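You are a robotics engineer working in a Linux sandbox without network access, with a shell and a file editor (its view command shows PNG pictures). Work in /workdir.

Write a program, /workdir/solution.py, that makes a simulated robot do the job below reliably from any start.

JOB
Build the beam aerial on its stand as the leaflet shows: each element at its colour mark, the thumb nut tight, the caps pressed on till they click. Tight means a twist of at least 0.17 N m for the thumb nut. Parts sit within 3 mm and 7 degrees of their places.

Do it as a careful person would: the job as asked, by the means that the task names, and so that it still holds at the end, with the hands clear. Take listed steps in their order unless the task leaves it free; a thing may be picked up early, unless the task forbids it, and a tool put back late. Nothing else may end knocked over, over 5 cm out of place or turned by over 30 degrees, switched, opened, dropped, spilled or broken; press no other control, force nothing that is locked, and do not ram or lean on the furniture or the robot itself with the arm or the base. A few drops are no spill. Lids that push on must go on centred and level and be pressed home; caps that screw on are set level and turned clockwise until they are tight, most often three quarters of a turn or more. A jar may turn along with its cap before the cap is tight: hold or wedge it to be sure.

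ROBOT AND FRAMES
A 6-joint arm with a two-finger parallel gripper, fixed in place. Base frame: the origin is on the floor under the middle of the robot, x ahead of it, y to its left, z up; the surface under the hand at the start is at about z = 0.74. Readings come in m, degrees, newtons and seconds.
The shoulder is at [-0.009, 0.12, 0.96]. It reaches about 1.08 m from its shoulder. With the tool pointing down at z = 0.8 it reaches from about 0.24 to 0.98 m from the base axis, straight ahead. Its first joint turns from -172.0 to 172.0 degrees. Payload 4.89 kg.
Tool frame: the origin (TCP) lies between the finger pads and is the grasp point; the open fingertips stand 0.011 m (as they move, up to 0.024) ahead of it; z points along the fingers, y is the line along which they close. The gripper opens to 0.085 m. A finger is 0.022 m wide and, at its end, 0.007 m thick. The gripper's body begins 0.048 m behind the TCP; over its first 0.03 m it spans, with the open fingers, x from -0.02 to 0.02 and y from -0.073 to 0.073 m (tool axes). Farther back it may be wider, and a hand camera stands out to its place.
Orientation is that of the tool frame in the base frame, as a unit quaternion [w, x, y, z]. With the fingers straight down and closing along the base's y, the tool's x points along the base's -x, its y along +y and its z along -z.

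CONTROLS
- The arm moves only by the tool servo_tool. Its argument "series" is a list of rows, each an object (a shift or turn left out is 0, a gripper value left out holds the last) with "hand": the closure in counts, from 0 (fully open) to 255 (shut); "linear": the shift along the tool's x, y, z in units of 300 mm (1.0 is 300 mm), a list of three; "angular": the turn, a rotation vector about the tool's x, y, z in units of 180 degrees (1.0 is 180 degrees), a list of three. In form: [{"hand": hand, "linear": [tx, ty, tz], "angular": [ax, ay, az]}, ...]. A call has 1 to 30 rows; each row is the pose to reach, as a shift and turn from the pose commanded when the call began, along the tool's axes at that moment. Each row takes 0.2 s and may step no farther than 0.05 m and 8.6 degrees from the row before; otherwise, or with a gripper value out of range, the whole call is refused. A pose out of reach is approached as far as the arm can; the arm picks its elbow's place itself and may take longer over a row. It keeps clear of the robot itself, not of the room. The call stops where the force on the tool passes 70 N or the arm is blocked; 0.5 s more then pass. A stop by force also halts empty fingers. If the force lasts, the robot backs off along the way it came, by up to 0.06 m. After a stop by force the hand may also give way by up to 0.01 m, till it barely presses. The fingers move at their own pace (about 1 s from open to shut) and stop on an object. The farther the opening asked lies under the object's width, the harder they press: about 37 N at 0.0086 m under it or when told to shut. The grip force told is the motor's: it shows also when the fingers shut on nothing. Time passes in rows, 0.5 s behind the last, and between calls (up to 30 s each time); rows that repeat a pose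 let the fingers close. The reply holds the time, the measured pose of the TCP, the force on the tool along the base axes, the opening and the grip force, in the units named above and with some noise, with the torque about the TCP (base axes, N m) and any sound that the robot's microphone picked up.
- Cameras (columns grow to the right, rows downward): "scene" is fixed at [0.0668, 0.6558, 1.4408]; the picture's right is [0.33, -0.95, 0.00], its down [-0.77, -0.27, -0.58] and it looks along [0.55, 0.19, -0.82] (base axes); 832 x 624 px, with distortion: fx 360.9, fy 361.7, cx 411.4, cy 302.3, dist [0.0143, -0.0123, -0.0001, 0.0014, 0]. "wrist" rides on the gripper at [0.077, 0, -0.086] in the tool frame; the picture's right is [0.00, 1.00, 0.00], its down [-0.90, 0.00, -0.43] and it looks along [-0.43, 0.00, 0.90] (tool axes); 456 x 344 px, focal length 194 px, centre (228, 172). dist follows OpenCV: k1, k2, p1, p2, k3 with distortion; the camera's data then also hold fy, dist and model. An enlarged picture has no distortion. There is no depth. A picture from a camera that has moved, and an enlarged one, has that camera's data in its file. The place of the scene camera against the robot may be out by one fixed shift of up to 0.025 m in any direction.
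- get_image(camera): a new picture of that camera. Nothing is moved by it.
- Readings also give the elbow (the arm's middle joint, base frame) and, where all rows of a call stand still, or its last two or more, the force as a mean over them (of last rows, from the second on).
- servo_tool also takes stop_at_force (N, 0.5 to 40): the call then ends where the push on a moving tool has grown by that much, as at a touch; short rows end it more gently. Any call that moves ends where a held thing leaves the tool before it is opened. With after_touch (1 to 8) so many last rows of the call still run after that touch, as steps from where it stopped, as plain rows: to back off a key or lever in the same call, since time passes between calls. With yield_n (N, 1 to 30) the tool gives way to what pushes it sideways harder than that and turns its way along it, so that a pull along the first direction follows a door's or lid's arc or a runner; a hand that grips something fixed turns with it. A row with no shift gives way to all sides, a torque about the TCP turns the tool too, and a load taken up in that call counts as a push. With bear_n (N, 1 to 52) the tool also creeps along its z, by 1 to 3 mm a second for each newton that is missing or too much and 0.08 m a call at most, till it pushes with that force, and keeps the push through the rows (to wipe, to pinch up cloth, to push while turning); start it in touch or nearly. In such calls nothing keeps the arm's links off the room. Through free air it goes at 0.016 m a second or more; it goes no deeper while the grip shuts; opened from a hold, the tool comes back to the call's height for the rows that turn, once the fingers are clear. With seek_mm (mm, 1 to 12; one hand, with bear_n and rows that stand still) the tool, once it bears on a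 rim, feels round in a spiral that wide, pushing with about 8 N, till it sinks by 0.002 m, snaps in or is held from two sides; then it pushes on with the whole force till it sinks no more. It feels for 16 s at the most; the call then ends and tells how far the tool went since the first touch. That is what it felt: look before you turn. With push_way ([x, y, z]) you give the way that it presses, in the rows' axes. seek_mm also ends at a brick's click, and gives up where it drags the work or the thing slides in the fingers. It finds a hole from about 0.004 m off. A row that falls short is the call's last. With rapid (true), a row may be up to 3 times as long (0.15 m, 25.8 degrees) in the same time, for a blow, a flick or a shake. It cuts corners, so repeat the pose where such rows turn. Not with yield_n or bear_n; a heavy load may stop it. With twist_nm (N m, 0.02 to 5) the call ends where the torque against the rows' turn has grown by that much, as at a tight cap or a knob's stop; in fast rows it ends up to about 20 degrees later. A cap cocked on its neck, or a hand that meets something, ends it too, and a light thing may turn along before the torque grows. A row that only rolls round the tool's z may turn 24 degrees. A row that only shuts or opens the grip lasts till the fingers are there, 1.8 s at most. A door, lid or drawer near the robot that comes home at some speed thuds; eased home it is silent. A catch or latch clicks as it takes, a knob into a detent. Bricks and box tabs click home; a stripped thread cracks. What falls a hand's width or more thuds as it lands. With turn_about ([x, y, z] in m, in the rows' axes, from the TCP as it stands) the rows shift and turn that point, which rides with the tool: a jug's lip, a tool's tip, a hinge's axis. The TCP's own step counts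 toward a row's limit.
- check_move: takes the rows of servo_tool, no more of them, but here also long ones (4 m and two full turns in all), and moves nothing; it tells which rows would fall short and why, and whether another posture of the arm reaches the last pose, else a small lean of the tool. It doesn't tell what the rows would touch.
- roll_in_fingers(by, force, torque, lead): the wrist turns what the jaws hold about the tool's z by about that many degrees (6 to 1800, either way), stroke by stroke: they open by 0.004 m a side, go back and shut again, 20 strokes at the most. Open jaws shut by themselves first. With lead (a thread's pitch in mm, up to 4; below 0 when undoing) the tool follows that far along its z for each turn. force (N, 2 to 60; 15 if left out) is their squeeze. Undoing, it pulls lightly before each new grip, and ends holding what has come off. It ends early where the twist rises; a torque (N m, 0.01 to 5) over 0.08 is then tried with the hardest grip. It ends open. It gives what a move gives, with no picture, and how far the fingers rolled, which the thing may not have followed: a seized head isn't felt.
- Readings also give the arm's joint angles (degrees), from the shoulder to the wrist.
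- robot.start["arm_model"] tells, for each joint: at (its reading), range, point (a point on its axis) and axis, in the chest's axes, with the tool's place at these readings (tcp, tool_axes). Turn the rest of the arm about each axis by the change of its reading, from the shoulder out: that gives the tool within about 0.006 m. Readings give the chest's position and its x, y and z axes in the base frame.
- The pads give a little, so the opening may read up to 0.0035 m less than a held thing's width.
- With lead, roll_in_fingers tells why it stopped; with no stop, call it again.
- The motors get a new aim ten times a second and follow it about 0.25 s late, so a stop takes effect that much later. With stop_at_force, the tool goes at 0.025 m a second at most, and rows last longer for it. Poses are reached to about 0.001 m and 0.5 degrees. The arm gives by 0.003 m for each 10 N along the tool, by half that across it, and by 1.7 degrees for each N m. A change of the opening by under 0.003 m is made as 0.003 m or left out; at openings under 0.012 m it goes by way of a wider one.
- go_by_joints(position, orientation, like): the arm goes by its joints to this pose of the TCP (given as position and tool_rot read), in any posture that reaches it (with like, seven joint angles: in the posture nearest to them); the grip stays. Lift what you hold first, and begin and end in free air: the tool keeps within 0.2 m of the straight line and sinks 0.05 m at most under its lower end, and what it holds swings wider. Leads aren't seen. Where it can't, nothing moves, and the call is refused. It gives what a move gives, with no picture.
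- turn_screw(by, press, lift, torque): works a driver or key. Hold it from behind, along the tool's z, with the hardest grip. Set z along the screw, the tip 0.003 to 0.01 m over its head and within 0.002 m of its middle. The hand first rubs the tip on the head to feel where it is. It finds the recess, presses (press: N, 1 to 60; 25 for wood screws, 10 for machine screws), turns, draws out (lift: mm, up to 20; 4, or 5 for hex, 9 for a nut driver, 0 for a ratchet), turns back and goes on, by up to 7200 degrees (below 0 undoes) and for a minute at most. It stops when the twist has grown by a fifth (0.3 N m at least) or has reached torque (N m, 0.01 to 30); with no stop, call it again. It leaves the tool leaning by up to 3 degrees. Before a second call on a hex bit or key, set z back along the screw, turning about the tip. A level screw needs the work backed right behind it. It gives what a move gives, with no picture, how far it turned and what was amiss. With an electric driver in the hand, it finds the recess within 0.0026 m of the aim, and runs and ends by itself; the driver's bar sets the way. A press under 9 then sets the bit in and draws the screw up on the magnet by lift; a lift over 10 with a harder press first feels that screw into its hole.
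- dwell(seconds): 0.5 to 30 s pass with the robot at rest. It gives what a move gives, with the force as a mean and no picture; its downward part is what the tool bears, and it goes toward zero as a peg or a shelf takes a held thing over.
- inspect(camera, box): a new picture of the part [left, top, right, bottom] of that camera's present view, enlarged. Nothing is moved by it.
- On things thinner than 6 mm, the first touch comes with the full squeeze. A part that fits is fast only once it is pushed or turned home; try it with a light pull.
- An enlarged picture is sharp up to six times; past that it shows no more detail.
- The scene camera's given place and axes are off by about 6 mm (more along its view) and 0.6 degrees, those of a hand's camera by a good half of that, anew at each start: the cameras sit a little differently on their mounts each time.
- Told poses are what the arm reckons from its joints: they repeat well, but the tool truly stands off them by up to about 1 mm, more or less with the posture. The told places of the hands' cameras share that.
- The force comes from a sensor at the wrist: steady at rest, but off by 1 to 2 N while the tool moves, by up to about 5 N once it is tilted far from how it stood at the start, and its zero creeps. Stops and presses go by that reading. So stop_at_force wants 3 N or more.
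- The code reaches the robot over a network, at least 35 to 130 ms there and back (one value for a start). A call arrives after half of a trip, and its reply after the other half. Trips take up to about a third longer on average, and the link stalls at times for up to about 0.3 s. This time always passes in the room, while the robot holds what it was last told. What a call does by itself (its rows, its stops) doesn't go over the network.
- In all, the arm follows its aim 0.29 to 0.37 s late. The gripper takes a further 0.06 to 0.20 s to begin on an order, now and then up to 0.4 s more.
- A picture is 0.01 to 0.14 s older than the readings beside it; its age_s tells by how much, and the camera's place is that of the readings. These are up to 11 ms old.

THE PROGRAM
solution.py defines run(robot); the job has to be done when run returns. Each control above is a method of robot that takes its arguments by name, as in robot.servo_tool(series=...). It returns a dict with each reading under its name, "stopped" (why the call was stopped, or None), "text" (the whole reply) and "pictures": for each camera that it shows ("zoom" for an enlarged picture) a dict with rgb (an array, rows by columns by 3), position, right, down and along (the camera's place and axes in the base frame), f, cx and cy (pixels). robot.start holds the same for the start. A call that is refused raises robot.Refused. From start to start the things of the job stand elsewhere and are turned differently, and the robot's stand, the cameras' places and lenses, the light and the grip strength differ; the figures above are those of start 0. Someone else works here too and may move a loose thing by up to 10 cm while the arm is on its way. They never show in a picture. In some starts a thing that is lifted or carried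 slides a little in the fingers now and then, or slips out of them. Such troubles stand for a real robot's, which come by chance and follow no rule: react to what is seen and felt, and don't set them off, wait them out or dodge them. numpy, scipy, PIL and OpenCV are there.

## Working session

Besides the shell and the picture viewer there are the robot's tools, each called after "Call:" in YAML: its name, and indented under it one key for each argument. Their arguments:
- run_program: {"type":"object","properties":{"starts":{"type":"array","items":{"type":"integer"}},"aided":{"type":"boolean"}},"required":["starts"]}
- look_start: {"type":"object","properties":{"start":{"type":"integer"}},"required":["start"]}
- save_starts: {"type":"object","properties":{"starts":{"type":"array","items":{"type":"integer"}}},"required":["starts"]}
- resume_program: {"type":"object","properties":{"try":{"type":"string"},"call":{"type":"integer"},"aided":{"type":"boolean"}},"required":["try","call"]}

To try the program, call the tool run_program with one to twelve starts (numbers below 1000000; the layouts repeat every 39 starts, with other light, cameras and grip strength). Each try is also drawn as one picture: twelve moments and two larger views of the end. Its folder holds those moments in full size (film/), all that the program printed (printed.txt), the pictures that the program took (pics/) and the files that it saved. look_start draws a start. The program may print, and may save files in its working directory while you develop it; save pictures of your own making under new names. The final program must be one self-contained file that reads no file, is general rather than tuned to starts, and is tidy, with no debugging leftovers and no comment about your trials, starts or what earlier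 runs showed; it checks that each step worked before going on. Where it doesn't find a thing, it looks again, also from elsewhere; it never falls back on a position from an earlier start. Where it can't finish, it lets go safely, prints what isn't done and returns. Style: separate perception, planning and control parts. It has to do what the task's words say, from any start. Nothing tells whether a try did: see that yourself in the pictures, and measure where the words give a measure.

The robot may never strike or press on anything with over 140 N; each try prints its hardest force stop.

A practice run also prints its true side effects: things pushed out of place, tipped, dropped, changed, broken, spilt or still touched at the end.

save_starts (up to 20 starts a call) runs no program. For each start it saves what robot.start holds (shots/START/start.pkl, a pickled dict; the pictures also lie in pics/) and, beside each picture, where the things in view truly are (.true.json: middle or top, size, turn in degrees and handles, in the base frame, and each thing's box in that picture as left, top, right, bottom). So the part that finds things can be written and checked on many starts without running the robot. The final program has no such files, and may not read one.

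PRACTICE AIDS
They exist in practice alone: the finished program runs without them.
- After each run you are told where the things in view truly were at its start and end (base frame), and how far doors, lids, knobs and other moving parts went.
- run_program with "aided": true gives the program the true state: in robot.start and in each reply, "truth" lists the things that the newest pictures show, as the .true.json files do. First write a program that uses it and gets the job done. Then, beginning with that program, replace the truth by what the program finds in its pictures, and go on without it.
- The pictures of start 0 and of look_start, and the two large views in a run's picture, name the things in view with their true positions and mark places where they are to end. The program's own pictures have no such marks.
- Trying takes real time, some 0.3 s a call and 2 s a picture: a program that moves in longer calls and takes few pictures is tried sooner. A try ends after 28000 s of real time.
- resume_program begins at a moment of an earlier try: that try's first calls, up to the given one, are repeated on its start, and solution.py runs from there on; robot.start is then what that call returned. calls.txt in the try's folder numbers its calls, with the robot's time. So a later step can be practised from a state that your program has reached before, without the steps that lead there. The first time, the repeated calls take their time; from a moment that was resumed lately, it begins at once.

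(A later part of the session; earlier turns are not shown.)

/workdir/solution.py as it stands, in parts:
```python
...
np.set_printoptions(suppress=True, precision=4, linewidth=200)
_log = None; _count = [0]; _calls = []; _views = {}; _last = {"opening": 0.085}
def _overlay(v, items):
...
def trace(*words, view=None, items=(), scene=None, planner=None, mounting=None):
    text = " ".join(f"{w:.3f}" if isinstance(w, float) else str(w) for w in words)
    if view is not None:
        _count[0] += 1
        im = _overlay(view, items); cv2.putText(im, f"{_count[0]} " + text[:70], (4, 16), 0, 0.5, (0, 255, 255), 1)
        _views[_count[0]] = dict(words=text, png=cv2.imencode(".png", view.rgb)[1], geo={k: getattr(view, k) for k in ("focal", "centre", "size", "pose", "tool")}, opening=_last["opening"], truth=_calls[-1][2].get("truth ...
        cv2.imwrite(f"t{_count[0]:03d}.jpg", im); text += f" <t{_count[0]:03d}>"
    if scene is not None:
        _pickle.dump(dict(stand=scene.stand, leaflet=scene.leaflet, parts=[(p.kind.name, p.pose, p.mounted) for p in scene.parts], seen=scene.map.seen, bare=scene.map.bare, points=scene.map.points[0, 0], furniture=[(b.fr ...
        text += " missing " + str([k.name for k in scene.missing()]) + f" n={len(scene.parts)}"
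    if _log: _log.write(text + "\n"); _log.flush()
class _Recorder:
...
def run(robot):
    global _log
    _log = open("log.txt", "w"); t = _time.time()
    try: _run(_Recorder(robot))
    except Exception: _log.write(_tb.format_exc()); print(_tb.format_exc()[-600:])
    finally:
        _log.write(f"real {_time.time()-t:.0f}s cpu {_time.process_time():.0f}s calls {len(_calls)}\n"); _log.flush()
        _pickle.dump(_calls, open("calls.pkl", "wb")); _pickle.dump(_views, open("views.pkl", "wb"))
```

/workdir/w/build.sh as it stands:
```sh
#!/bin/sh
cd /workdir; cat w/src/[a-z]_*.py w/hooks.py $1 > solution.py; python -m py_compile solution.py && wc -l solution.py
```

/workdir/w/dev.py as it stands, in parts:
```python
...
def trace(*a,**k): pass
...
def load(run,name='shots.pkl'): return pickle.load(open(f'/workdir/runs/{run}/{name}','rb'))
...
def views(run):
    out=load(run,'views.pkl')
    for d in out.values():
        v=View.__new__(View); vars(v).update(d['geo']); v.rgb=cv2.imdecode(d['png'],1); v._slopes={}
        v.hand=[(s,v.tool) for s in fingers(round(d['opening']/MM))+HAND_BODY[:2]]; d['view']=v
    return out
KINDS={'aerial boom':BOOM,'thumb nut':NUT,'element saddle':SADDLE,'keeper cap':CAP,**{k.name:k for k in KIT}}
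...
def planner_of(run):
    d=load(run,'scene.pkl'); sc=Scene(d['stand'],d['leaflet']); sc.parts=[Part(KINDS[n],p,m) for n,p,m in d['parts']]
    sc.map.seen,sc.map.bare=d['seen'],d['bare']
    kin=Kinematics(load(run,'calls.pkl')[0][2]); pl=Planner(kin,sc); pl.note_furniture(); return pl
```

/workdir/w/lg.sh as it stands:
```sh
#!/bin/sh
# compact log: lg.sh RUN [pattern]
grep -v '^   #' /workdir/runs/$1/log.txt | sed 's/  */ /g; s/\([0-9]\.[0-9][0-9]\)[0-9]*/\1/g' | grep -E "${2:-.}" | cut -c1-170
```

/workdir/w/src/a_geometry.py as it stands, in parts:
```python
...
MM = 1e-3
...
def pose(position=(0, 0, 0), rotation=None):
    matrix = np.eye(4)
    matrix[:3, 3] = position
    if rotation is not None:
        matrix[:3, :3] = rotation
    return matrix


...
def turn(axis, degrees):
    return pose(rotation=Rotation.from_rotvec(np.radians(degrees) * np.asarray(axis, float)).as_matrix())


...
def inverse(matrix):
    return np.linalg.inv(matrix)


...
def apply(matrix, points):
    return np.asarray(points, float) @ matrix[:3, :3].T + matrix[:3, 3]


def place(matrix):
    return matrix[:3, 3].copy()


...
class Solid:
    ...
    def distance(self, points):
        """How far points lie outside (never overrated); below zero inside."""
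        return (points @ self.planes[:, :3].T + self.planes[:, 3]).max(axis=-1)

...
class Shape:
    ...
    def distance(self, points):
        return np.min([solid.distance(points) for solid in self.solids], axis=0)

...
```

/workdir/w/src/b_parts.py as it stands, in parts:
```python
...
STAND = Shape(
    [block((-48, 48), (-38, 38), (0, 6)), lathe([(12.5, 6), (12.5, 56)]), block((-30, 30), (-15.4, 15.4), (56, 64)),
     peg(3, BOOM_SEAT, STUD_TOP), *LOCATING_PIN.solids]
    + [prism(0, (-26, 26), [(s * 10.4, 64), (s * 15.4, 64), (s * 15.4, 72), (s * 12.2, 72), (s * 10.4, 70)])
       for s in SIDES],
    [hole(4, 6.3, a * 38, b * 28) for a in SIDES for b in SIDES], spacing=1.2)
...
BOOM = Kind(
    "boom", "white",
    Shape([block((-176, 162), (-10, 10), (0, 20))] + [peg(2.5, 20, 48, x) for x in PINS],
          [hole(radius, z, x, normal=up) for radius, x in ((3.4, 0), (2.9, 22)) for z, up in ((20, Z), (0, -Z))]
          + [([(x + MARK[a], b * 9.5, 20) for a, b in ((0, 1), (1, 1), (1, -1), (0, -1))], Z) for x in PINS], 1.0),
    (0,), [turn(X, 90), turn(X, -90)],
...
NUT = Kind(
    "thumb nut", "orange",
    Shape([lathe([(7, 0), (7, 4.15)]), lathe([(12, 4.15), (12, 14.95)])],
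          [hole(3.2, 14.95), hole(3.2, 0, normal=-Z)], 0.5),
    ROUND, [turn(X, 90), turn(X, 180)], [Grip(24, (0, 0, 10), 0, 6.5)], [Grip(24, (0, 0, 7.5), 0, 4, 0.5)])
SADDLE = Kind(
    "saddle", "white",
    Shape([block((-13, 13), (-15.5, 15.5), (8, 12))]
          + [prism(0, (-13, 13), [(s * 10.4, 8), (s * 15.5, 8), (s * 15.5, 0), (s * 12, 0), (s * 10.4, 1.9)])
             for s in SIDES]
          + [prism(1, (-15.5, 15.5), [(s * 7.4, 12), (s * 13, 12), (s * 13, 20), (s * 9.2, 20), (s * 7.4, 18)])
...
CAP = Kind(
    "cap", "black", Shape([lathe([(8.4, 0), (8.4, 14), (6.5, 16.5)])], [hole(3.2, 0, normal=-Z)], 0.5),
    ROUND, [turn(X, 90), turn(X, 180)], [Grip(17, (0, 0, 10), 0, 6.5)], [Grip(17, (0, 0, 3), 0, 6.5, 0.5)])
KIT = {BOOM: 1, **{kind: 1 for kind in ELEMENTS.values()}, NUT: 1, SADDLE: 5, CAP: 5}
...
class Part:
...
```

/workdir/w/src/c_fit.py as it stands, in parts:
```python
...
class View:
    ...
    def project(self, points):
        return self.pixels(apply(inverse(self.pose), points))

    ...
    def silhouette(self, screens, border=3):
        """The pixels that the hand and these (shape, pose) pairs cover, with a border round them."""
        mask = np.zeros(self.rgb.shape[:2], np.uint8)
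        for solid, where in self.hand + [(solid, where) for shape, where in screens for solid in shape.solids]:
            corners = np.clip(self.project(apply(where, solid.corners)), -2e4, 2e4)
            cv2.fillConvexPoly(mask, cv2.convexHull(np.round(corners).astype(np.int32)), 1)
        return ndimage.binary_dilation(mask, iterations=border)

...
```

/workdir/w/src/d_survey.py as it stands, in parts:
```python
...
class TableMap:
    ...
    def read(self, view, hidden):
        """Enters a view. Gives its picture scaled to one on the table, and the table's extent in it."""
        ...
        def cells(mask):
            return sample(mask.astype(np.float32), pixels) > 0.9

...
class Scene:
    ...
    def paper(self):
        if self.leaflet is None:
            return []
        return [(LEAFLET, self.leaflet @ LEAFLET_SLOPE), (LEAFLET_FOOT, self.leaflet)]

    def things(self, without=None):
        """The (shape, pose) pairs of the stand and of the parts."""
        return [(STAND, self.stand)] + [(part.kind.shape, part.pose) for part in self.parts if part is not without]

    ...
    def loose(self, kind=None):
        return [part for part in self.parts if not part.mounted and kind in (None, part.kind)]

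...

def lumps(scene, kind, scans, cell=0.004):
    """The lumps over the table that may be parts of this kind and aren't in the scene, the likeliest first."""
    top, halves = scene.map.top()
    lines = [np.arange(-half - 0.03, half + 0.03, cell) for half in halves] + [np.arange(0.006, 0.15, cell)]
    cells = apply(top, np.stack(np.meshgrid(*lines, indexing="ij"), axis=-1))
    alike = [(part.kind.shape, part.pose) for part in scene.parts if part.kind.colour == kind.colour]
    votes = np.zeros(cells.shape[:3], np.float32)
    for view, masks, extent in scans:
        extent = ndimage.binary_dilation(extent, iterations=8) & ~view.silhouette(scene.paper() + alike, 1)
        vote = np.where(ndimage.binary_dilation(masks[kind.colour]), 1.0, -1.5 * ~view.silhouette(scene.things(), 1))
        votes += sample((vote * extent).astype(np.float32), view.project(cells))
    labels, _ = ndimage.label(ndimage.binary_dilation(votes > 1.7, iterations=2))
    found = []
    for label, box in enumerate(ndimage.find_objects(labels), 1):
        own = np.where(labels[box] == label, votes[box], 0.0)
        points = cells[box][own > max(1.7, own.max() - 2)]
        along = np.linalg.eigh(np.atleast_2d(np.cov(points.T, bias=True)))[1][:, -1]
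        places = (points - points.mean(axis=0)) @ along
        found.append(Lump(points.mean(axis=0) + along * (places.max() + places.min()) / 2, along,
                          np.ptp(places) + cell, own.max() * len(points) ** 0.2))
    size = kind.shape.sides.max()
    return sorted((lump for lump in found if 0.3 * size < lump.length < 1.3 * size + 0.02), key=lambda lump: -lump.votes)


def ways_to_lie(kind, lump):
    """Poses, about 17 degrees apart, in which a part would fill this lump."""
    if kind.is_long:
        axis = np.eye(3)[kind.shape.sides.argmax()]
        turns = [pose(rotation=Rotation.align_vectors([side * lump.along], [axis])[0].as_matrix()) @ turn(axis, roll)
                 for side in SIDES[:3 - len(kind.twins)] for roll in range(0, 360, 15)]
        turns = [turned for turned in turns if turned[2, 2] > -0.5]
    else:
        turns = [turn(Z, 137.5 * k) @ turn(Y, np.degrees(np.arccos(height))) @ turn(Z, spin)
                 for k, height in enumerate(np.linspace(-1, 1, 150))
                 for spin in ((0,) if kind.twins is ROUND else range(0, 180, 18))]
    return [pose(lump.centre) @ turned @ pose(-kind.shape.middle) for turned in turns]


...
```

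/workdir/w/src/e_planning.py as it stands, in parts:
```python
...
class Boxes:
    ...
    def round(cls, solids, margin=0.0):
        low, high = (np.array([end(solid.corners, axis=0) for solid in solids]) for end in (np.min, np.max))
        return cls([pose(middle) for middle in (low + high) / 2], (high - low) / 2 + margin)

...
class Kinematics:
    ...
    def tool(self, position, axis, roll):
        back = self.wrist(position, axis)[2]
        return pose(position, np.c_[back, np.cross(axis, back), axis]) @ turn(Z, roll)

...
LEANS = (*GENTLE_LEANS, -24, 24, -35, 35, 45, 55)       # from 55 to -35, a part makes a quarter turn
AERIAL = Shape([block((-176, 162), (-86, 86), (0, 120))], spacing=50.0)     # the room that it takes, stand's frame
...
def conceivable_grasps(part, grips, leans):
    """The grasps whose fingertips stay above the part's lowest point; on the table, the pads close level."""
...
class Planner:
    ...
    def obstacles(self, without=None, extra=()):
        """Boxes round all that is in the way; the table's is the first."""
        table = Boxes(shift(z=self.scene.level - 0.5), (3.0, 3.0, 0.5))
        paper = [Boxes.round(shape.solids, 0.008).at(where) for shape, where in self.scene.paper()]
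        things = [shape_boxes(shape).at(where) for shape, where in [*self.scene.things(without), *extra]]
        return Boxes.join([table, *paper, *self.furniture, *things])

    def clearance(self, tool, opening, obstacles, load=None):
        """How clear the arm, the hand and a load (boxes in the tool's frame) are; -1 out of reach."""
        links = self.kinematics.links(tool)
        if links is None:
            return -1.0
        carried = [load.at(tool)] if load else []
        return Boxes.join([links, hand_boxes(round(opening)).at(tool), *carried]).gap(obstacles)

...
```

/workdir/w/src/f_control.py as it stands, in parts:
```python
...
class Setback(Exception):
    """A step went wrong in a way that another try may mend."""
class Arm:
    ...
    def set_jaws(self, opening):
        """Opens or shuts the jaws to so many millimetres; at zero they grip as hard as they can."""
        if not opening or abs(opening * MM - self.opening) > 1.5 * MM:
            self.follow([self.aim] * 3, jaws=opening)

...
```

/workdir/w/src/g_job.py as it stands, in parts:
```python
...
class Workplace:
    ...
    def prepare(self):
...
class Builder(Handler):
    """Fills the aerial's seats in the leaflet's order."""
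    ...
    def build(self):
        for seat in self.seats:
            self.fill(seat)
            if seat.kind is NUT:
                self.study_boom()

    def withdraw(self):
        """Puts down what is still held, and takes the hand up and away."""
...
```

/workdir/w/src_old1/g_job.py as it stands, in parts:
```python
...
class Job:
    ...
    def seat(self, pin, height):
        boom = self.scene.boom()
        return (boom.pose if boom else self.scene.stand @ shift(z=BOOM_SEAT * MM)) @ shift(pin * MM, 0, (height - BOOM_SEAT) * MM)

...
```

```bash
cd /workdir; cat > w/exp_slip.py <<'E'
def _run(robot):
    job = Builder(robot); arm = job.arm
    rng = np.random.default_rng(int(abs(robot.start["position"][0]) * 1e4) + 1); dropped = {}
    travel = arm.travel
    def slipping(poses):
        part = job.held
        over = part and not part.mounted and len(poses) > 6 and job.scene.things()[0][0] is STAND and AERIAL.distance(apply(inverse(job.scene.stand), place(poses[-1]) - 0.05 * Z)) < 0
        if over and dropped.get(part.kind.colour + part.kind.name, 0) < (2 if part.kind in (CAP, SADDLE) else 1) and rng.random() < (0.7 if part.kind in (BOOM, NUT) else 0.4):
            dropped[part.kind.colour + part.kind.name] = dropped.get(part.kind.colour + part.kind.name, 0) + 1
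            k = len(poses) - rng.integers(0, 4)
            travel(poses[:k])
            if k >= len(poses) - 1: travel([pose(np.r_[rng.normal(0, 0.008, 2), 0.004]) @ arm.aim @ turn(Z, rng.normal(0, 8))])
            try: arm.set_jaws(job.grasp.opening + 6); arm.set_jaws(0)
            except Setback: pass
            trace("DROPPED", part.kind.name, place(arm.tool), [(t["centre"], t["tilt"]) for t in _calls[-1][2]["truth"] if KINDS_.get(t["name"]) is part.kind])
            if arm.opening > 2 * MM: return travel(poses[k - 1:])
            raise Setback("the part slipped out of the fingers")
        travel(poses)
    arm.travel = slipping
    try: job.prepare(); job.build()
    except (GiveUp, Setback) as reason: trace("GIVE UP", reason); print(reason)
    job.withdraw(); print([str(seat) for seat in job.seats if not seat.done])
KINDS_ = {'aerial boom': BOOM, 'thumb nut': NUT, 'element saddle': SADDLE, 'keeper cap': CAP, **{k.name: k for k in KIT}}
E
python - <<'E'
s=open('/workdir/w/hooks.py').read()
s=s.replace('''call=len(_calls) - 1)
''','''call=len(_calls) - 1, parts=[(p.kind.name, p.pose, p.mounted) for p in _last["scene"].parts] if "scene" in _last else [])
''')
s=s.replace('''    if scene is not None:
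''','''    if scene is not None:
        _last["scene"] = scene
''')
s=s.replace('''    if _log: _log.write(text''','''    if words[0] in ("SETBACK", "GIVE UP") and "scene" in _last:
        _states.append(dict(words=text, call=len(_calls) - 1, parts=[(p.kind.name, p.pose, p.mounted, p.perched) for p in _last["scene"].parts])); text += f" <s{len(_states) - 1}>"
    if _log: _log.write(text''')
s=s.replace('_calls = [];','_calls = []; _states = [];').replace('''_pickle.dump(_views, open("views.pkl", "wb"))''','''_pickle.dump(_views, open("views.pkl", "wb")); _pickle.dump(_states, open("states.pkl", "wb"))''')
s+='''_scan = scan
def scan(camera, scene):
    out = _scan(camera, scene); trace("scan", view=out[0]); _views[_count[0]]["masks"] = (np.packbits(np.array([*out[1].values(), out[2]])), list(out[1])); return out
'''
open('/workdir/w/hooks.py','w').write(s)
E
sh w/build.sh w/exp_slip.py
```

```text
2222 solution.py
```

Call:
run_program:
  starts: [6,12,25,26]
  aided: true

```text
start 6: the program ran to its end; ended at 494 s after 184 calls; force stops 0; side effects: none; picture: runs/019_start6/film.png
truly, at the start (base frame, m): aerial boom middle [0.451, 0.55, 0.764], turned -77.0 degrees; element saddle middle [0.607, 0.677, 0.75], turned -86.0 degrees; red element middle [0.387, 0.856, 0.747], turned -49.0 degrees; element saddle middle [0.829, 0.284, 0.75], turned 1.0 degrees; gold element middle [0.222, 0.943, 0.747], turned -69.0 degrees; element saddle middle [0.583, 0.358, 0.75], turned 63.0 degrees; green element middle [0.5, 0.781, 0.747], turned -8.0 degrees; element saddle middle [0.685, 0.664, 0.75], turned 99.0 degrees; blue element middle [0.31, 0.899, 0.747], turned -41.0 degrees; element saddle middle [0.708, 0.342, 0.75], turned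 -135.0 degrees; purple element middle [0.388, 0.783, 0.747], turned -47.0 degrees; thumb nut middle [0.742, 0.458, 0.747], turned -151.0 degrees; keeper cap middle [0.689, 0.498, 0.748], turned -178.0 degrees; keeper cap middle [0.781, 0.419, 0.748], turned -45.0 degrees; keeper cap middle [0.795, 0.503, 0.748], turned 41.0 degrees; keeper cap middle [0.841, 0.438, 0.748], turned 126.0 degrees
truly, at the end (base frame, m): aerial boom middle [0.536, 0.555, 0.756], turned -34.0 degrees; element saddle middle [0.607, 0.677, 0.75], turned -86.0 degrees; red element middle [0.387, 0.856, 0.747], turned -49.0 degrees; element saddle middle [0.829, 0.284, 0.75], turned 1.0 degrees; gold element middle [0.222, 0.943, 0.747], turned -69.0 degrees; element saddle middle [0.583, 0.358, 0.75], turned 63.0 degrees; green element middle [0.461, 0.866, 0.747], turned -12.0 degrees; element saddle middle [0.685, 0.664, 0.75], turned 99.0 degrees; blue element middle [0.31, 0.899, 0.747], turned -41.0 degrees; element saddle middle [0.708, 0.342, 0.75], turned -135.0 degrees; purple element middle [0.388, 0.783, 0.747], turned -47.0 degrees; thumb nut middle [0.742, 0.458, 0.747], turned -151.0 degrees; keeper cap middle [0.743, 0.26, 0.748], turned 146.0 degrees; keeper cap middle [0.781, 0.419, 0.748], turned -45.0 degrees; keeper cap middle [0.795, 0.503, 0.748], turned 41.0 degrees; keeper cap middle [0.841, 0.438, 0.748], turned 126.0 degrees
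boom: the green element isn't where it was; trying again
boom: the part slipped out of the fingers; trying again
boom: the boom isn't where it was; trying again
boom: the boom isn't where it was; trying again
boom: the boom isn't where it was; trying again
boom: the boom isn't where it was; trying again
boom: the boom isn't where it was; trying again
boom: the boom isn't where it was; trying again
boom: the boom isn't where it was; trying again
boom: the boom isn't where it was; trying again
boom: the boom isn't where it was; trying again
boom: the boom isn't where it was; trying again
the boom took too many tries
['boom', 'thumb nut', 'saddle on pin 1', 'saddle on pin 2', 'saddle on pin 3', 'saddle on pin 4', 'saddle on pin 5', 'red element on pin 1', 'gold element on pin 2', 'green element on pin 3', 'blue element on pin 4', 'purple element on pin 5', 'cap on pin 1', 'cap on pin 2', 'cap on pin 3', 'cap on pin 4', 'cap on pin 5']

start 12: the program ran to its end; ended at 344 s after 165 calls; force stops 0; side effects: none; picture: runs/019_start12/film.png
truly, at the start (base frame, m): aerial boom middle [0.391, 0.586, 0.764], turned 129.0 degrees; element saddle middle [0.633, 0.702, 0.75], turned -35.0 degrees; red element middle [0.384, 0.879, 0.747], turned -43.0 degrees; element saddle middle [0.598, 0.366, 0.75], turned -115.0 degrees; gold element middle [0.212, 0.965, 0.747], turned -74.0 degrees; element saddle middle [0.736, 0.287, 0.75], turned 56.0 degrees; green element middle [0.447, 0.712, 0.747], turned -75.0 degrees; element saddle middle [0.764, 0.556, 0.75], turned -13.0 degrees; blue element middle [0.233, 0.763, 0.747], turned -58.0 degrees; element saddle middle [0.637, 0.529, 0.75], turned 153.0 degrees; purple element middle [0.419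, 0.832, 0.747], turned -38.0 degrees; thumb nut middle [0.673, 0.408, 0.747], turned 56.0 degrees; keeper cap middle [0.753, 0.502, 0.748], turned 157.0 degrees; keeper cap middle [0.742, 0.393, 0.748], turned 3.0 degrees; keeper cap middle [0.953, 0.481, 0.748], turned 146.0 degrees; keeper cap middle [0.884, 0.459, 0.748], turned -30.0 degrees
truly, at the end (base frame, m): aerial boom middle [0.558, 0.596, 0.828], turned -45.0 degrees; element saddle middle [0.633, 0.702, 0.75], turned -35.0 degrees; red element middle [0.384, 0.879, 0.747], turned -43.0 degrees; element saddle middle [0.598, 0.366, 0.75], turned -115.0 degrees; gold element middle [0.212, 0.965, 0.747], turned -74.0 degrees; element saddle middle [0.736, 0.287, 0.75], turned 56.0 degrees; green element middle [0.202, 0.83, 0.747], turned -60.0 degrees; element saddle middle [0.764, 0.556, 0.75], turned -13.0 degrees; blue element middle [0.233, 0.763, 0.747], turned -58.0 degrees; element saddle middle [0.803, 0.23, 0.75], turned 160.0 degrees; purple element middle [0.419, 0.832, 0.747], turned -38.0 degrees; thumb nut middle [0.574, 0.574, 0.831], turned 111.0 degrees; keeper cap middle [0.753, 0.502, 0.748], turned 157.0 degrees; keeper cap middle [0.742, 0.393, 0.748], turned 3.0 degrees; keeper cap middle [0.953, 0.481, 0.748], turned 146.0 degrees; keeper cap middle [0.884, 0.459, 0.748], turned -30.0 degrees
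thumb nut: the part slipped out of the fingers; trying again
the thumb nut isn't to be found
['thumb nut', 'saddle on pin 1', 'saddle on pin 2', 'saddle on pin 3', 'saddle on pin 4', 'saddle on pin 5', 'red element on pin 1', 'gold element on pin 2', 'green element on pin 3', 'blue element on pin 4', 'purple element on pin 5', 'cap on pin 1', 'cap on pin 2', 'cap on pin 3', 'cap on pin 4', 'cap on pin 5']

start 25: the program ran to its end; ended at 425 s after 208 calls; force stops 0; side effects: none; picture: runs/019_start25/film.png
truly, at the start (base frame, m): aerial boom middle [0.49, 0.434, 0.764], turned 136.0 degrees; element saddle middle [0.906, 0.163, 0.75], turned -45.0 degrees; red element middle [0.317, 0.749, 0.747], turned -45.0 degrees; element saddle middle [0.595, 0.414, 0.75], turned -65.0 degrees; gold element middle [0.101, 0.809, 0.747], turned -62.0 degrees; element saddle middle [0.761, 0.335, 0.75], turned -159.0 degrees; green element middle [0.505, 0.65, 0.747], turned -72.0 degrees; element saddle middle [0.49, 0.351, 0.75], turned -164.0 degrees; blue element middle [0.341, 0.893, 0.747], turned 50.0 degrees; element saddle middle [0.744, 0.525, 0.75], turned -136.0 degrees; purple element middle [0.434, 0.807, 0.747], turned -46.0 degrees; thumb nut middle [0.751, 0.453, 0.747], turned -75.0 degrees; keeper cap middle [0.695, 0.38, 0.748], turned -21.0 degrees; keeper cap middle [0.914, 0.529, 0.748], turned -154.0 degrees; keeper cap middle [0.813, 0.248, 0.748], turned 41.0 degrees; keeper cap middle [0.957, 0.298, 0.748], turned 98.0 degrees
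truly, at the end (base frame, m): aerial boom middle [0.557, 0.525, 0.828], turned -45.0 degrees; element saddle middle [0.906, 0.163, 0.75], turned -45.0 degrees; red element middle [0.317, 0.749, 0.747], turned -45.0 degrees; element saddle middle [0.652, 0.28, 0.75], turned -40.0 degrees; gold element middle [0.101, 0.809, 0.747], turned -62.0 degrees; element saddle middle [0.761, 0.335, 0.75], turned -159.0 degrees; green element middle [0.352, 0.67, 0.747], turned -60.0 degrees; element saddle middle [0.488, 0.35, 0.75], turned -163.0 degrees; blue element middle [0.341, 0.893, 0.747], turned 50.0 degrees; element saddle middle [0.744, 0.525, 0.75], turned -136.0 degrees; purple element middle [0.434, 0.807, 0.747], turned -46.0 degrees; thumb nut middle [0.685, 0.633, 0.752], turned 99.0 degrees; keeper cap middle [0.712, 0.25, 0.748], turned -36.0 degrees; keeper cap middle [0.914, 0.529, 0.748], turned -154.0 degrees; keeper cap middle [0.813, 0.248, 0.748], turned 41.0 degrees; keeper cap middle [0.957, 0.298, 0.748], turned 98.0 degrees
boom: the part slipped out of the fingers; trying again
boom: the boom isn't where it was; trying again
boom: it has shifted in the fingers; trying again
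thumb nut: the part slipped out of the fingers; trying again
the thumb nut lies where the hand can't get at it
['thumb nut', 'saddle on pin 1', 'saddle on pin 2', 'saddle on pin 3', 'saddle on pin 4', 'saddle on pin 5', 'red element on pin 1', 'gold element on pin 2', 'green element on pin 3', 'blue element on pin 4', 'purple element on pin 5', 'cap on pin 1', 'cap on pin 2', 'cap on pin 3', 'cap on pin 4', 'cap on pin 5']

start 26: the program ran to its end; ended at 572 s after 268 calls; force stops 0; side effects: none; picture: runs/019_start26/film.png
truly, at the start (base frame, m): aerial boom middle [0.318, 0.596, 0.764], turned 126.0 degrees; element saddle middle [0.86, 0.278, 0.75], turned -108.0 degrees; red element middle [0.35, 0.818, 0.747], turned -49.0 degrees; element saddle middle [0.489, 0.376, 0.75], turned 23.0 degrees; gold element middle [0.143, 0.859, 0.747], turned -77.0 degrees; element saddle middle [0.566, 0.31, 0.75], turned 41.0 degrees; green element middle [0.43, 0.731, 0.747], turned -64.0 degrees; element saddle middle [0.89, 0.489, 0.75], turned -176.0 degrees; blue element middle [0.237, 0.788, 0.747], turned -45.0 degrees; element saddle middle [0.722, 0.35, 0.75], turned -66.0 degrees; purple element middle [0.374, 0.779, 0.747], turned -48.0 degrees; thumb nut middle [0.604, 0.452, 0.747], turned 72.0 degrees; keeper cap middle [0.74, 0.427, 0.748], turned 165.0 degrees; keeper cap middle [0.828, 0.442, 0.748], turned -80.0 degrees; keeper cap middle [0.959, 0.541, 0.748], turned -22.0 degrees; keeper cap middle [0.885, 0.386, 0.748], turned -66.0 degrees
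truly, at the end (base frame, m): aerial boom middle [0.557, 0.596, 0.828], turned -45.0 degrees; element saddle middle [0.86, 0.278, 0.75], turned -108.0 degrees; red element middle [0.35, 0.818, 0.747], turned -49.0 degrees; element saddle middle [0.489, 0.376, 0.75], turned 23.0 degrees; gold element middle [0.143, 0.859, 0.747], turned -77.0 degrees; element saddle middle [0.566, 0.31, 0.75], turned 41.0 degrees; green element middle [0.772, 0.231, 0.747], turned -120.0 degrees; element saddle middle [0.89, 0.489, 0.75], turned -176.0 degrees; blue element middle [0.237, 0.788, 0.747], turned -45.0 degrees; element saddle middle [0.722, 0.35, 0.75], turned -66.0 degrees; purple element middle [0.374, 0.779, 0.747], turned -48.0 degrees; thumb nut middle [0.738, 0.443, 0.751], turned 164.0 degrees; keeper cap middle [0.742, 0.425, 0.748], turned 163.0 degrees; keeper cap middle [0.828, 0.442, 0.748], turned -80.0 degrees; keeper cap middle [0.959, 0.541, 0.748], turned -22.0 degrees; keeper cap middle [0.885, 0.386, 0.748], turned -66.0 degrees
thumb nut: the part slipped out of the fingers; trying again
thumb nut: the thumb nut isn't where it was; trying again
thumb nut: the thumb nut isn't where it was; trying again
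thumb nut: the thumb nut isn't where it was; trying again
thumb nut: the thumb nut isn't where it was; trying again
thumb nut: the thumb nut isn't where it was; trying again
thumb nut: the thumb nut isn't where it was; trying again
thumb nut: the thumb nut isn't where it was; trying again
thumb nut: the thumb nut isn't where it was; trying again
thumb nut: the thumb nut isn't where it was; trying again
thumb nut: the thumb nut isn't where it was; trying again
thumb nut: the thumb nut isn't where it was; trying again
thumb nut: the thumb nut isn't where it was; trying again
the thumb nut took too many tries
['thumb nut', 'saddle on pin 1', 'saddle on pin 2', 'saddle on pin 3', 'saddle on pin 4', 'saddle on pin 5', 'red element on pin 1', 'gold element on pin 2', 'green element on pin 3', 'blue element on pin 4', 'purple element on pin 5', 'cap on pin 1', 'cap on pin 2', 'cap on pin 3', 'cap on pin 4', 'cap on pin 5']
```

```bash
cd /workdir; for s in 6 12 25 26; do echo "== $s"; sh w/lg.sh 019_start$s | grep -v '^scan' | awk '/DROPPED|slipped/ {f=1} f' | head -$([ $s = 25 ] && echo 34 || echo 13) | cut -c1-130; done
```

```text
== 6
DROPPED boom [0.55 0.58 0.89] [([0.53, 0.55, 0.75], 90)]
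SETBACK boom the part slipped out of the fingers <s1>
recognise boom [0.54 0.55 0.73] 1 0.31 <t035>
recognise boom [0.55 0.57 0.74] 0 0.62 <t037>
grasp boom 5 10.66 False True [ 0.32 0.47 -0.81] -15.09
look boom [ 3.57 14.49 0.04] 0 0.33 <t039>
SETBACK boom the boom isn't where it was <s2>
recognise boom [0.54 0.55 0.73] 1 0.30 <t040>
recognise boom [0.55 0.57 0.74] 0 0.56 <t042>
grasp boom 5 10.66 False True [ 0.32 0.47 -0.81] -15.12
look boom [ 6.37 4.55 -0.01] 0 0.29 <t044>
SETBACK boom the boom isn't where it was <s3>
recognise boom [0.55 0.57 0.74] 0 0.66 <t045>
== 12
DROPPED thumb nut [0.57 0.57 0.89] [([0.57, 0.57, 0.83], 0)]
SETBACK thumb nut the part slipped out of the fingers <s0>
recognise thumb nut [0.61 0.60 0.73] 1 0.93 <t042>
recognise thumb nut [0.58 0.64 0.75] 0 0.68 <t046>
recognise thumb nut [0.67 0.56 0.75] 0 0.62 <t049>
recognise thumb nut [0.58 0.64 0.75] 0 0.76 <t053>
recognise thumb nut [0.67 0.56 0.75] 0 0.64 <t056>
recognise thumb nut [0.65 0.62 0.75] 0 0.46 <t062>
GIVE UP the thumb nut isn't to be found <s1>
real 231s cpu 70s calls 166
== 25
DROPPED boom [0.55 0.51 0.89] [([0.47, 0.47, 0.75], 90)]
SETBACK boom the part slipped out of the fingers <s0>
recognise boom [0.49 0.47 0.74] 0 0.76 <t041>
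grasp boom 5 10.66 False True [ 0.51 0.25 -0.81] 14.90
look boom [ 0.28 -0.00 0.23] 0 0.85 <t043>
gripped boom [ 0.10 -0.39 -0.35] 0.00 0.74 <t044>
put down boom [0.95 0.43 0.73] 1.00 0.00 [ 0.70 -0.40 -0.57]
look boom [-0.38 -0.13 -0.00] 1 0.27 <t045>
SETBACK boom the boom isn't where it was <s1>
recognise boom [0.99 0.45 0.73] 1 0.43 <t046>
recognise boom [0.96 0.42 0.73] 1 0.79 <t048>
grasp boom 20 5.63 True False [ 0.14 0.14 -0.97] -29.99
look boom [-0.87 0.18 0.04] 1 0.88 <t050>
gripped boom [ 0.17 -0.22 -0.07 ] 0.25 0.87 <t051>
carried boom [ 3.01 -0.02 4.97 ] [0.00 4.40 0.02] 0.87 <t052>
SETBACK boom it has shifted in the fingers <s2>
put down boom [0.47 0.45 0.73] 1.00 0.00 [ 0.21 -0.18 -0.95]
look boom [ 1.44 -1.19 0.09] 1 0.91 <t053>
grasp boom 20 2.19 True False [ 0. 0. -1.] 75.35
look boom [-0.27 0.44 -0.04] 1 0.91 <t054>
gripped boom [ 0.32 0.11 -0.03] 0.12 0.83 <t055>
carried boom [-0.31 -0.00 -0.41] [ 0.00 -0.83 -0.00] 0.75 <t056>
seat [ 0.15 -0.04 0.02] 0.00 0.96 <t057>
down boom 0.50 [ 0.56 -0.21 1.02] [-0.5 -0.2 0.2]
on pin boom [0.35 0.22 0.53] 0.11 0.89 <t058>
grasp thumb nut 24 1.40 True False [ 0. 0. -1.] 68.86
look thumb nut [-0.84 -0.05 -0.01] 1 0.87 <t059>
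gripped thumb nut [-0.82 0.29 -0.01] 0.00 0.72 <t060>
DROPPED thumb nut [0.55 0.52 0.89 ] [([0.68, 0.63, 0.75], 90)]
SETBACK thumb nut the part slipped out of the fingers <s3>
recognise thumb nut [0.69 0.62 0.75] 0 0.89 <t061>
GIVE UP the thumb nut lies where the hand can't get at it <s4>
real 282s cpu 96s calls 209
== 26
DROPPED thumb nut [0.58 0.53 0.89] [([0.73, 0.44, 0.75], 45)]
SETBACK thumb nut the part slipped out of the fingers <s0>
recognise thumb nut [0.73 0.44 0.73] 1 0.55 <t041>
grasp thumb nut 24 6.11 False False [ 0.05 -0.20 -0.97] -77.00
look thumb nut [ 3.37 -2.78 0.00] 1 0.24 <t043>
SETBACK thumb nut the thumb nut isn't where it was <s1>
recognise thumb nut [0.73 0.43 0.75] 0 0.43 <t044>
recognise thumb nut [0.73 0.44 0.73] 1 0.51 <t046>
grasp thumb nut 24 6.09 False False [ 0.05 -0.20 -0.97] -77.01
look thumb nut [ 3.19 -2.73 -0.00] 1 0.26 <t048>
SETBACK thumb nut the thumb nut isn't where it was <s2>
recognise thumb nut [0.73 0.43 0.75] 0 0.43 <t049>
recognise thumb nut [0.73 0.44 0.73] 1 0.56 <t051>
```

```bash
cd /workdir; cat > w/tm.py <<'E'
import sys,cv2,numpy as np
n=int(sys.argv[1]); ims=[]
for a in sys.argv[2:]:
    if '_' in a: run=a; continue
    for i in range(int(a.split('-')[0]),int(a.split('-')[-1])+1):
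        im=cv2.imread(f'/workdir/runs/{run}/t{i:03d}.jpg')
        if im is not None: ims.append(im)
while len(ims)%n: ims.append(np.zeros_like(ims[0]))
im=np.vstack([np.hstack(ims[i:i+n]) for i in range(0,len(ims),n)])
if im.shape[1]>1800: im=cv2.resize(im,None,fx=1800/im.shape[1],fy=1800/im.shape[1],interpolation=cv2.INTER_AREA)
cv2.imwrite('/workdir/w/v.png',im)
E
python w/tm.py 3 019_start6 37 39 019_start12 42 46 019_start25 45 62 019_start26 41 43 44
```

```text
(no output)
```

View /workdir/w/v.png

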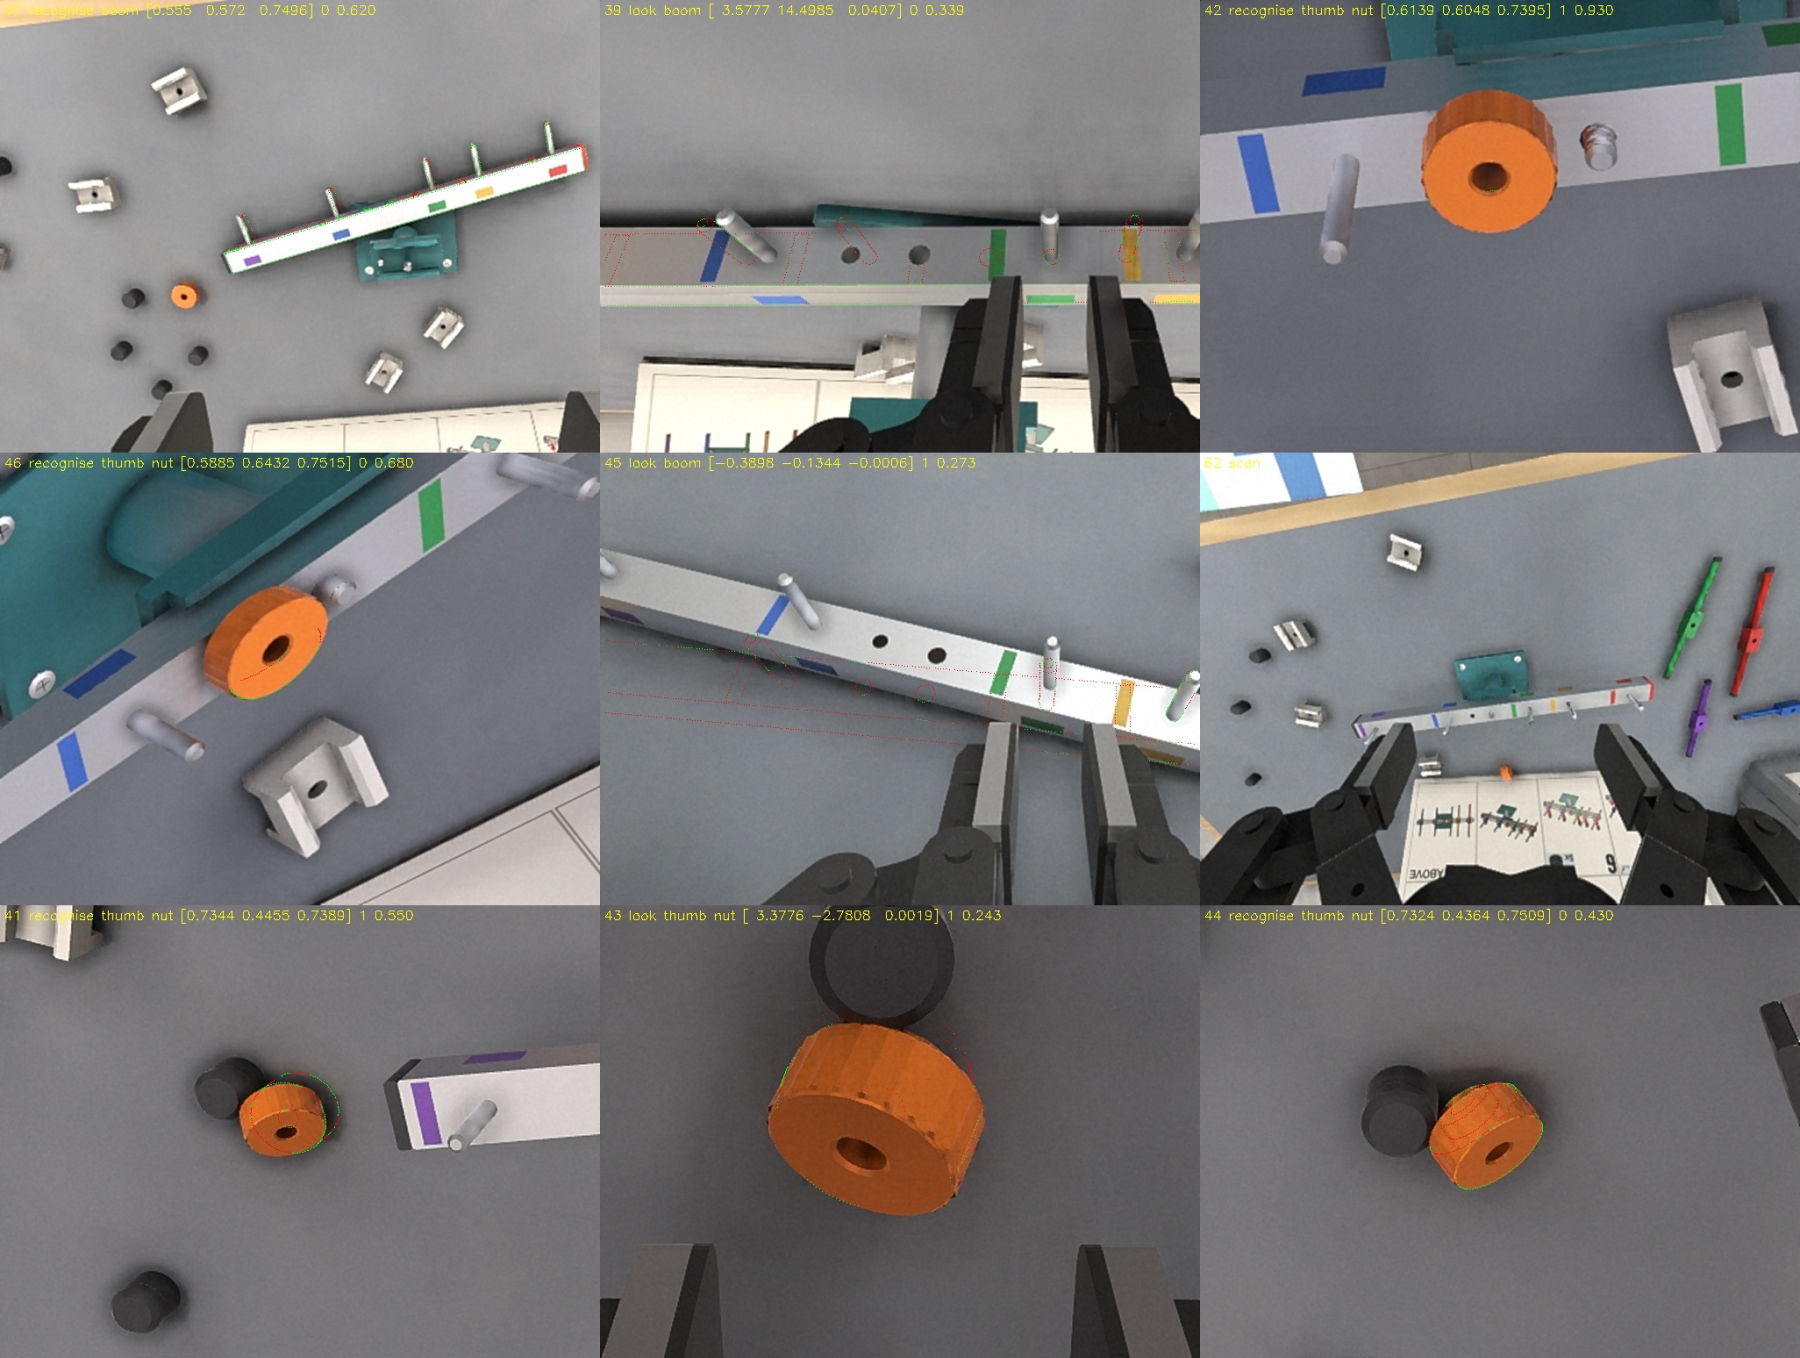

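```bash
cd /workdir; cat >> w/dev.py <<'E'
def state(run,k):
    pl=planner_of(run); pl.scene.parts=[Part(KINDS[n],p,m,q) for n,p,m,q in load(run,'states.pkl')[k]['parts']]; return pl
def scans_of(run,ids):
    V=views(run); out=[]
    for i in ids:
        if 'masks' in V[i]:
            bits,names=V[i]['masks']; a=np.unpackbits(bits)[:(len(names)+1)*344*456].reshape(-1,344,456)>0
            out.append((V[i]['view'],dict(zip(names,a)),a[-1]))
    return out
E
cat > w/t24.py <<'E'
exec(open('/workdir/w/dev.py').read())
pl=state('019_start12',1); S=scans_of('019_start12',range(42,52)); print(len(S))
t=time.time(); print(lumps(pl.scene,NUT,S),time.time()-t)
p=np.array([0.574,0.574,0.833])
for v,m,e in S:
    u=np.round(v.project(p)).astype(int); print(u,m['orange'][u[1],u[0]],e[u[1],u[0]],v.silhouette(pl.scene.paper(),1)[u[1],u[0]],m['orange'].sum())
pl=state('019_start25',4); sc=pl.scene; n=sc.loose(NUT)[0]; print(apply(inverse(sc.stand),n.middle),apply(inverse(sc.leaflet),n.middle),inverse(sc.leaflet)[:3,:3]@n.pose[:3,2],apply(inverse(sc.leaflet),place(sc.stand)))
ob=pl.obstacles(n)
r=[(round(pl.clearance(g.tool,g.opening,ob)/MM,1),(inverse(sc.leaflet)[:3,:3]@g.tool[:3,2]).round(2).tolist()) for g in conceivable_grasps(n,NUT.grips+NUT.other_grips,LEANS)]
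print(sorted(r)[::-1][:6])
E
python w/t24.py
```

```text
7
[] 0.7622685432434082
[227 200] True True False 290
[225 160] True True False 188
[420  83] True True False 310
[389  51] True True False 305
[ 73 138] True True False 218
[ 41 144] True True False 211
[224 160] True True False 198
[0.0066 0.1671 0.012 ] [ 0.0514 -0.0205  0.012 ] [-0.9372 -0.3487 -0.    ] [ 0.0584 -0.1875  0.    ]
[(-7.4, [0.54, 0.2, -0.82]), (-7.4, [0.54, 0.2, -0.82]), (-7.4, [0.54, 0.2, -0.82]), (-7.4, [0.54, 0.2, -0.82]), (-7.4, [0.38, 0.14, -0.91]), (-7.4, [0.38, 0.14, -0.91])]
```

```bash
cd /workdir; cat > w/t24.py <<'E'
exec(open('/workdir/w/dev.py').read())
pl=state('019_start12',1); S=scans_of('019_start12',range(42,52)); sc=pl.scene
import inspect
src=open('/workdir/w/src/d_survey.py').read(); a=src.index('def lumps'); b=src.index('def ways_to_lie')
exec(src[a:b].replace('    size = kind','    print(top,halves,votes.max(),cells.reshape(-1,3)[votes.argmax()],found)\n    size = kind'))
lumps(sc,NUT,S)
E
python w/t24.py
```

```text
[[ 0.7071 -0.7071  0.      0.6443]
 [ 0.7071  0.7071  0.      0.6728]
 [ 0.      0.      1.      0.7395]
 [ 0.      0.      0.      1.    ]] [0.3253 0.5904] 7.0 [0.5631 0.5627 0.8415] [Lump(centre=array([0.5739, 0.5748, 0.8307]), along=array([-0.3262, -0.3431,  0.8808]), length=np.float64(0.06662605928989959), votes=np.float32(23.406328))]
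```

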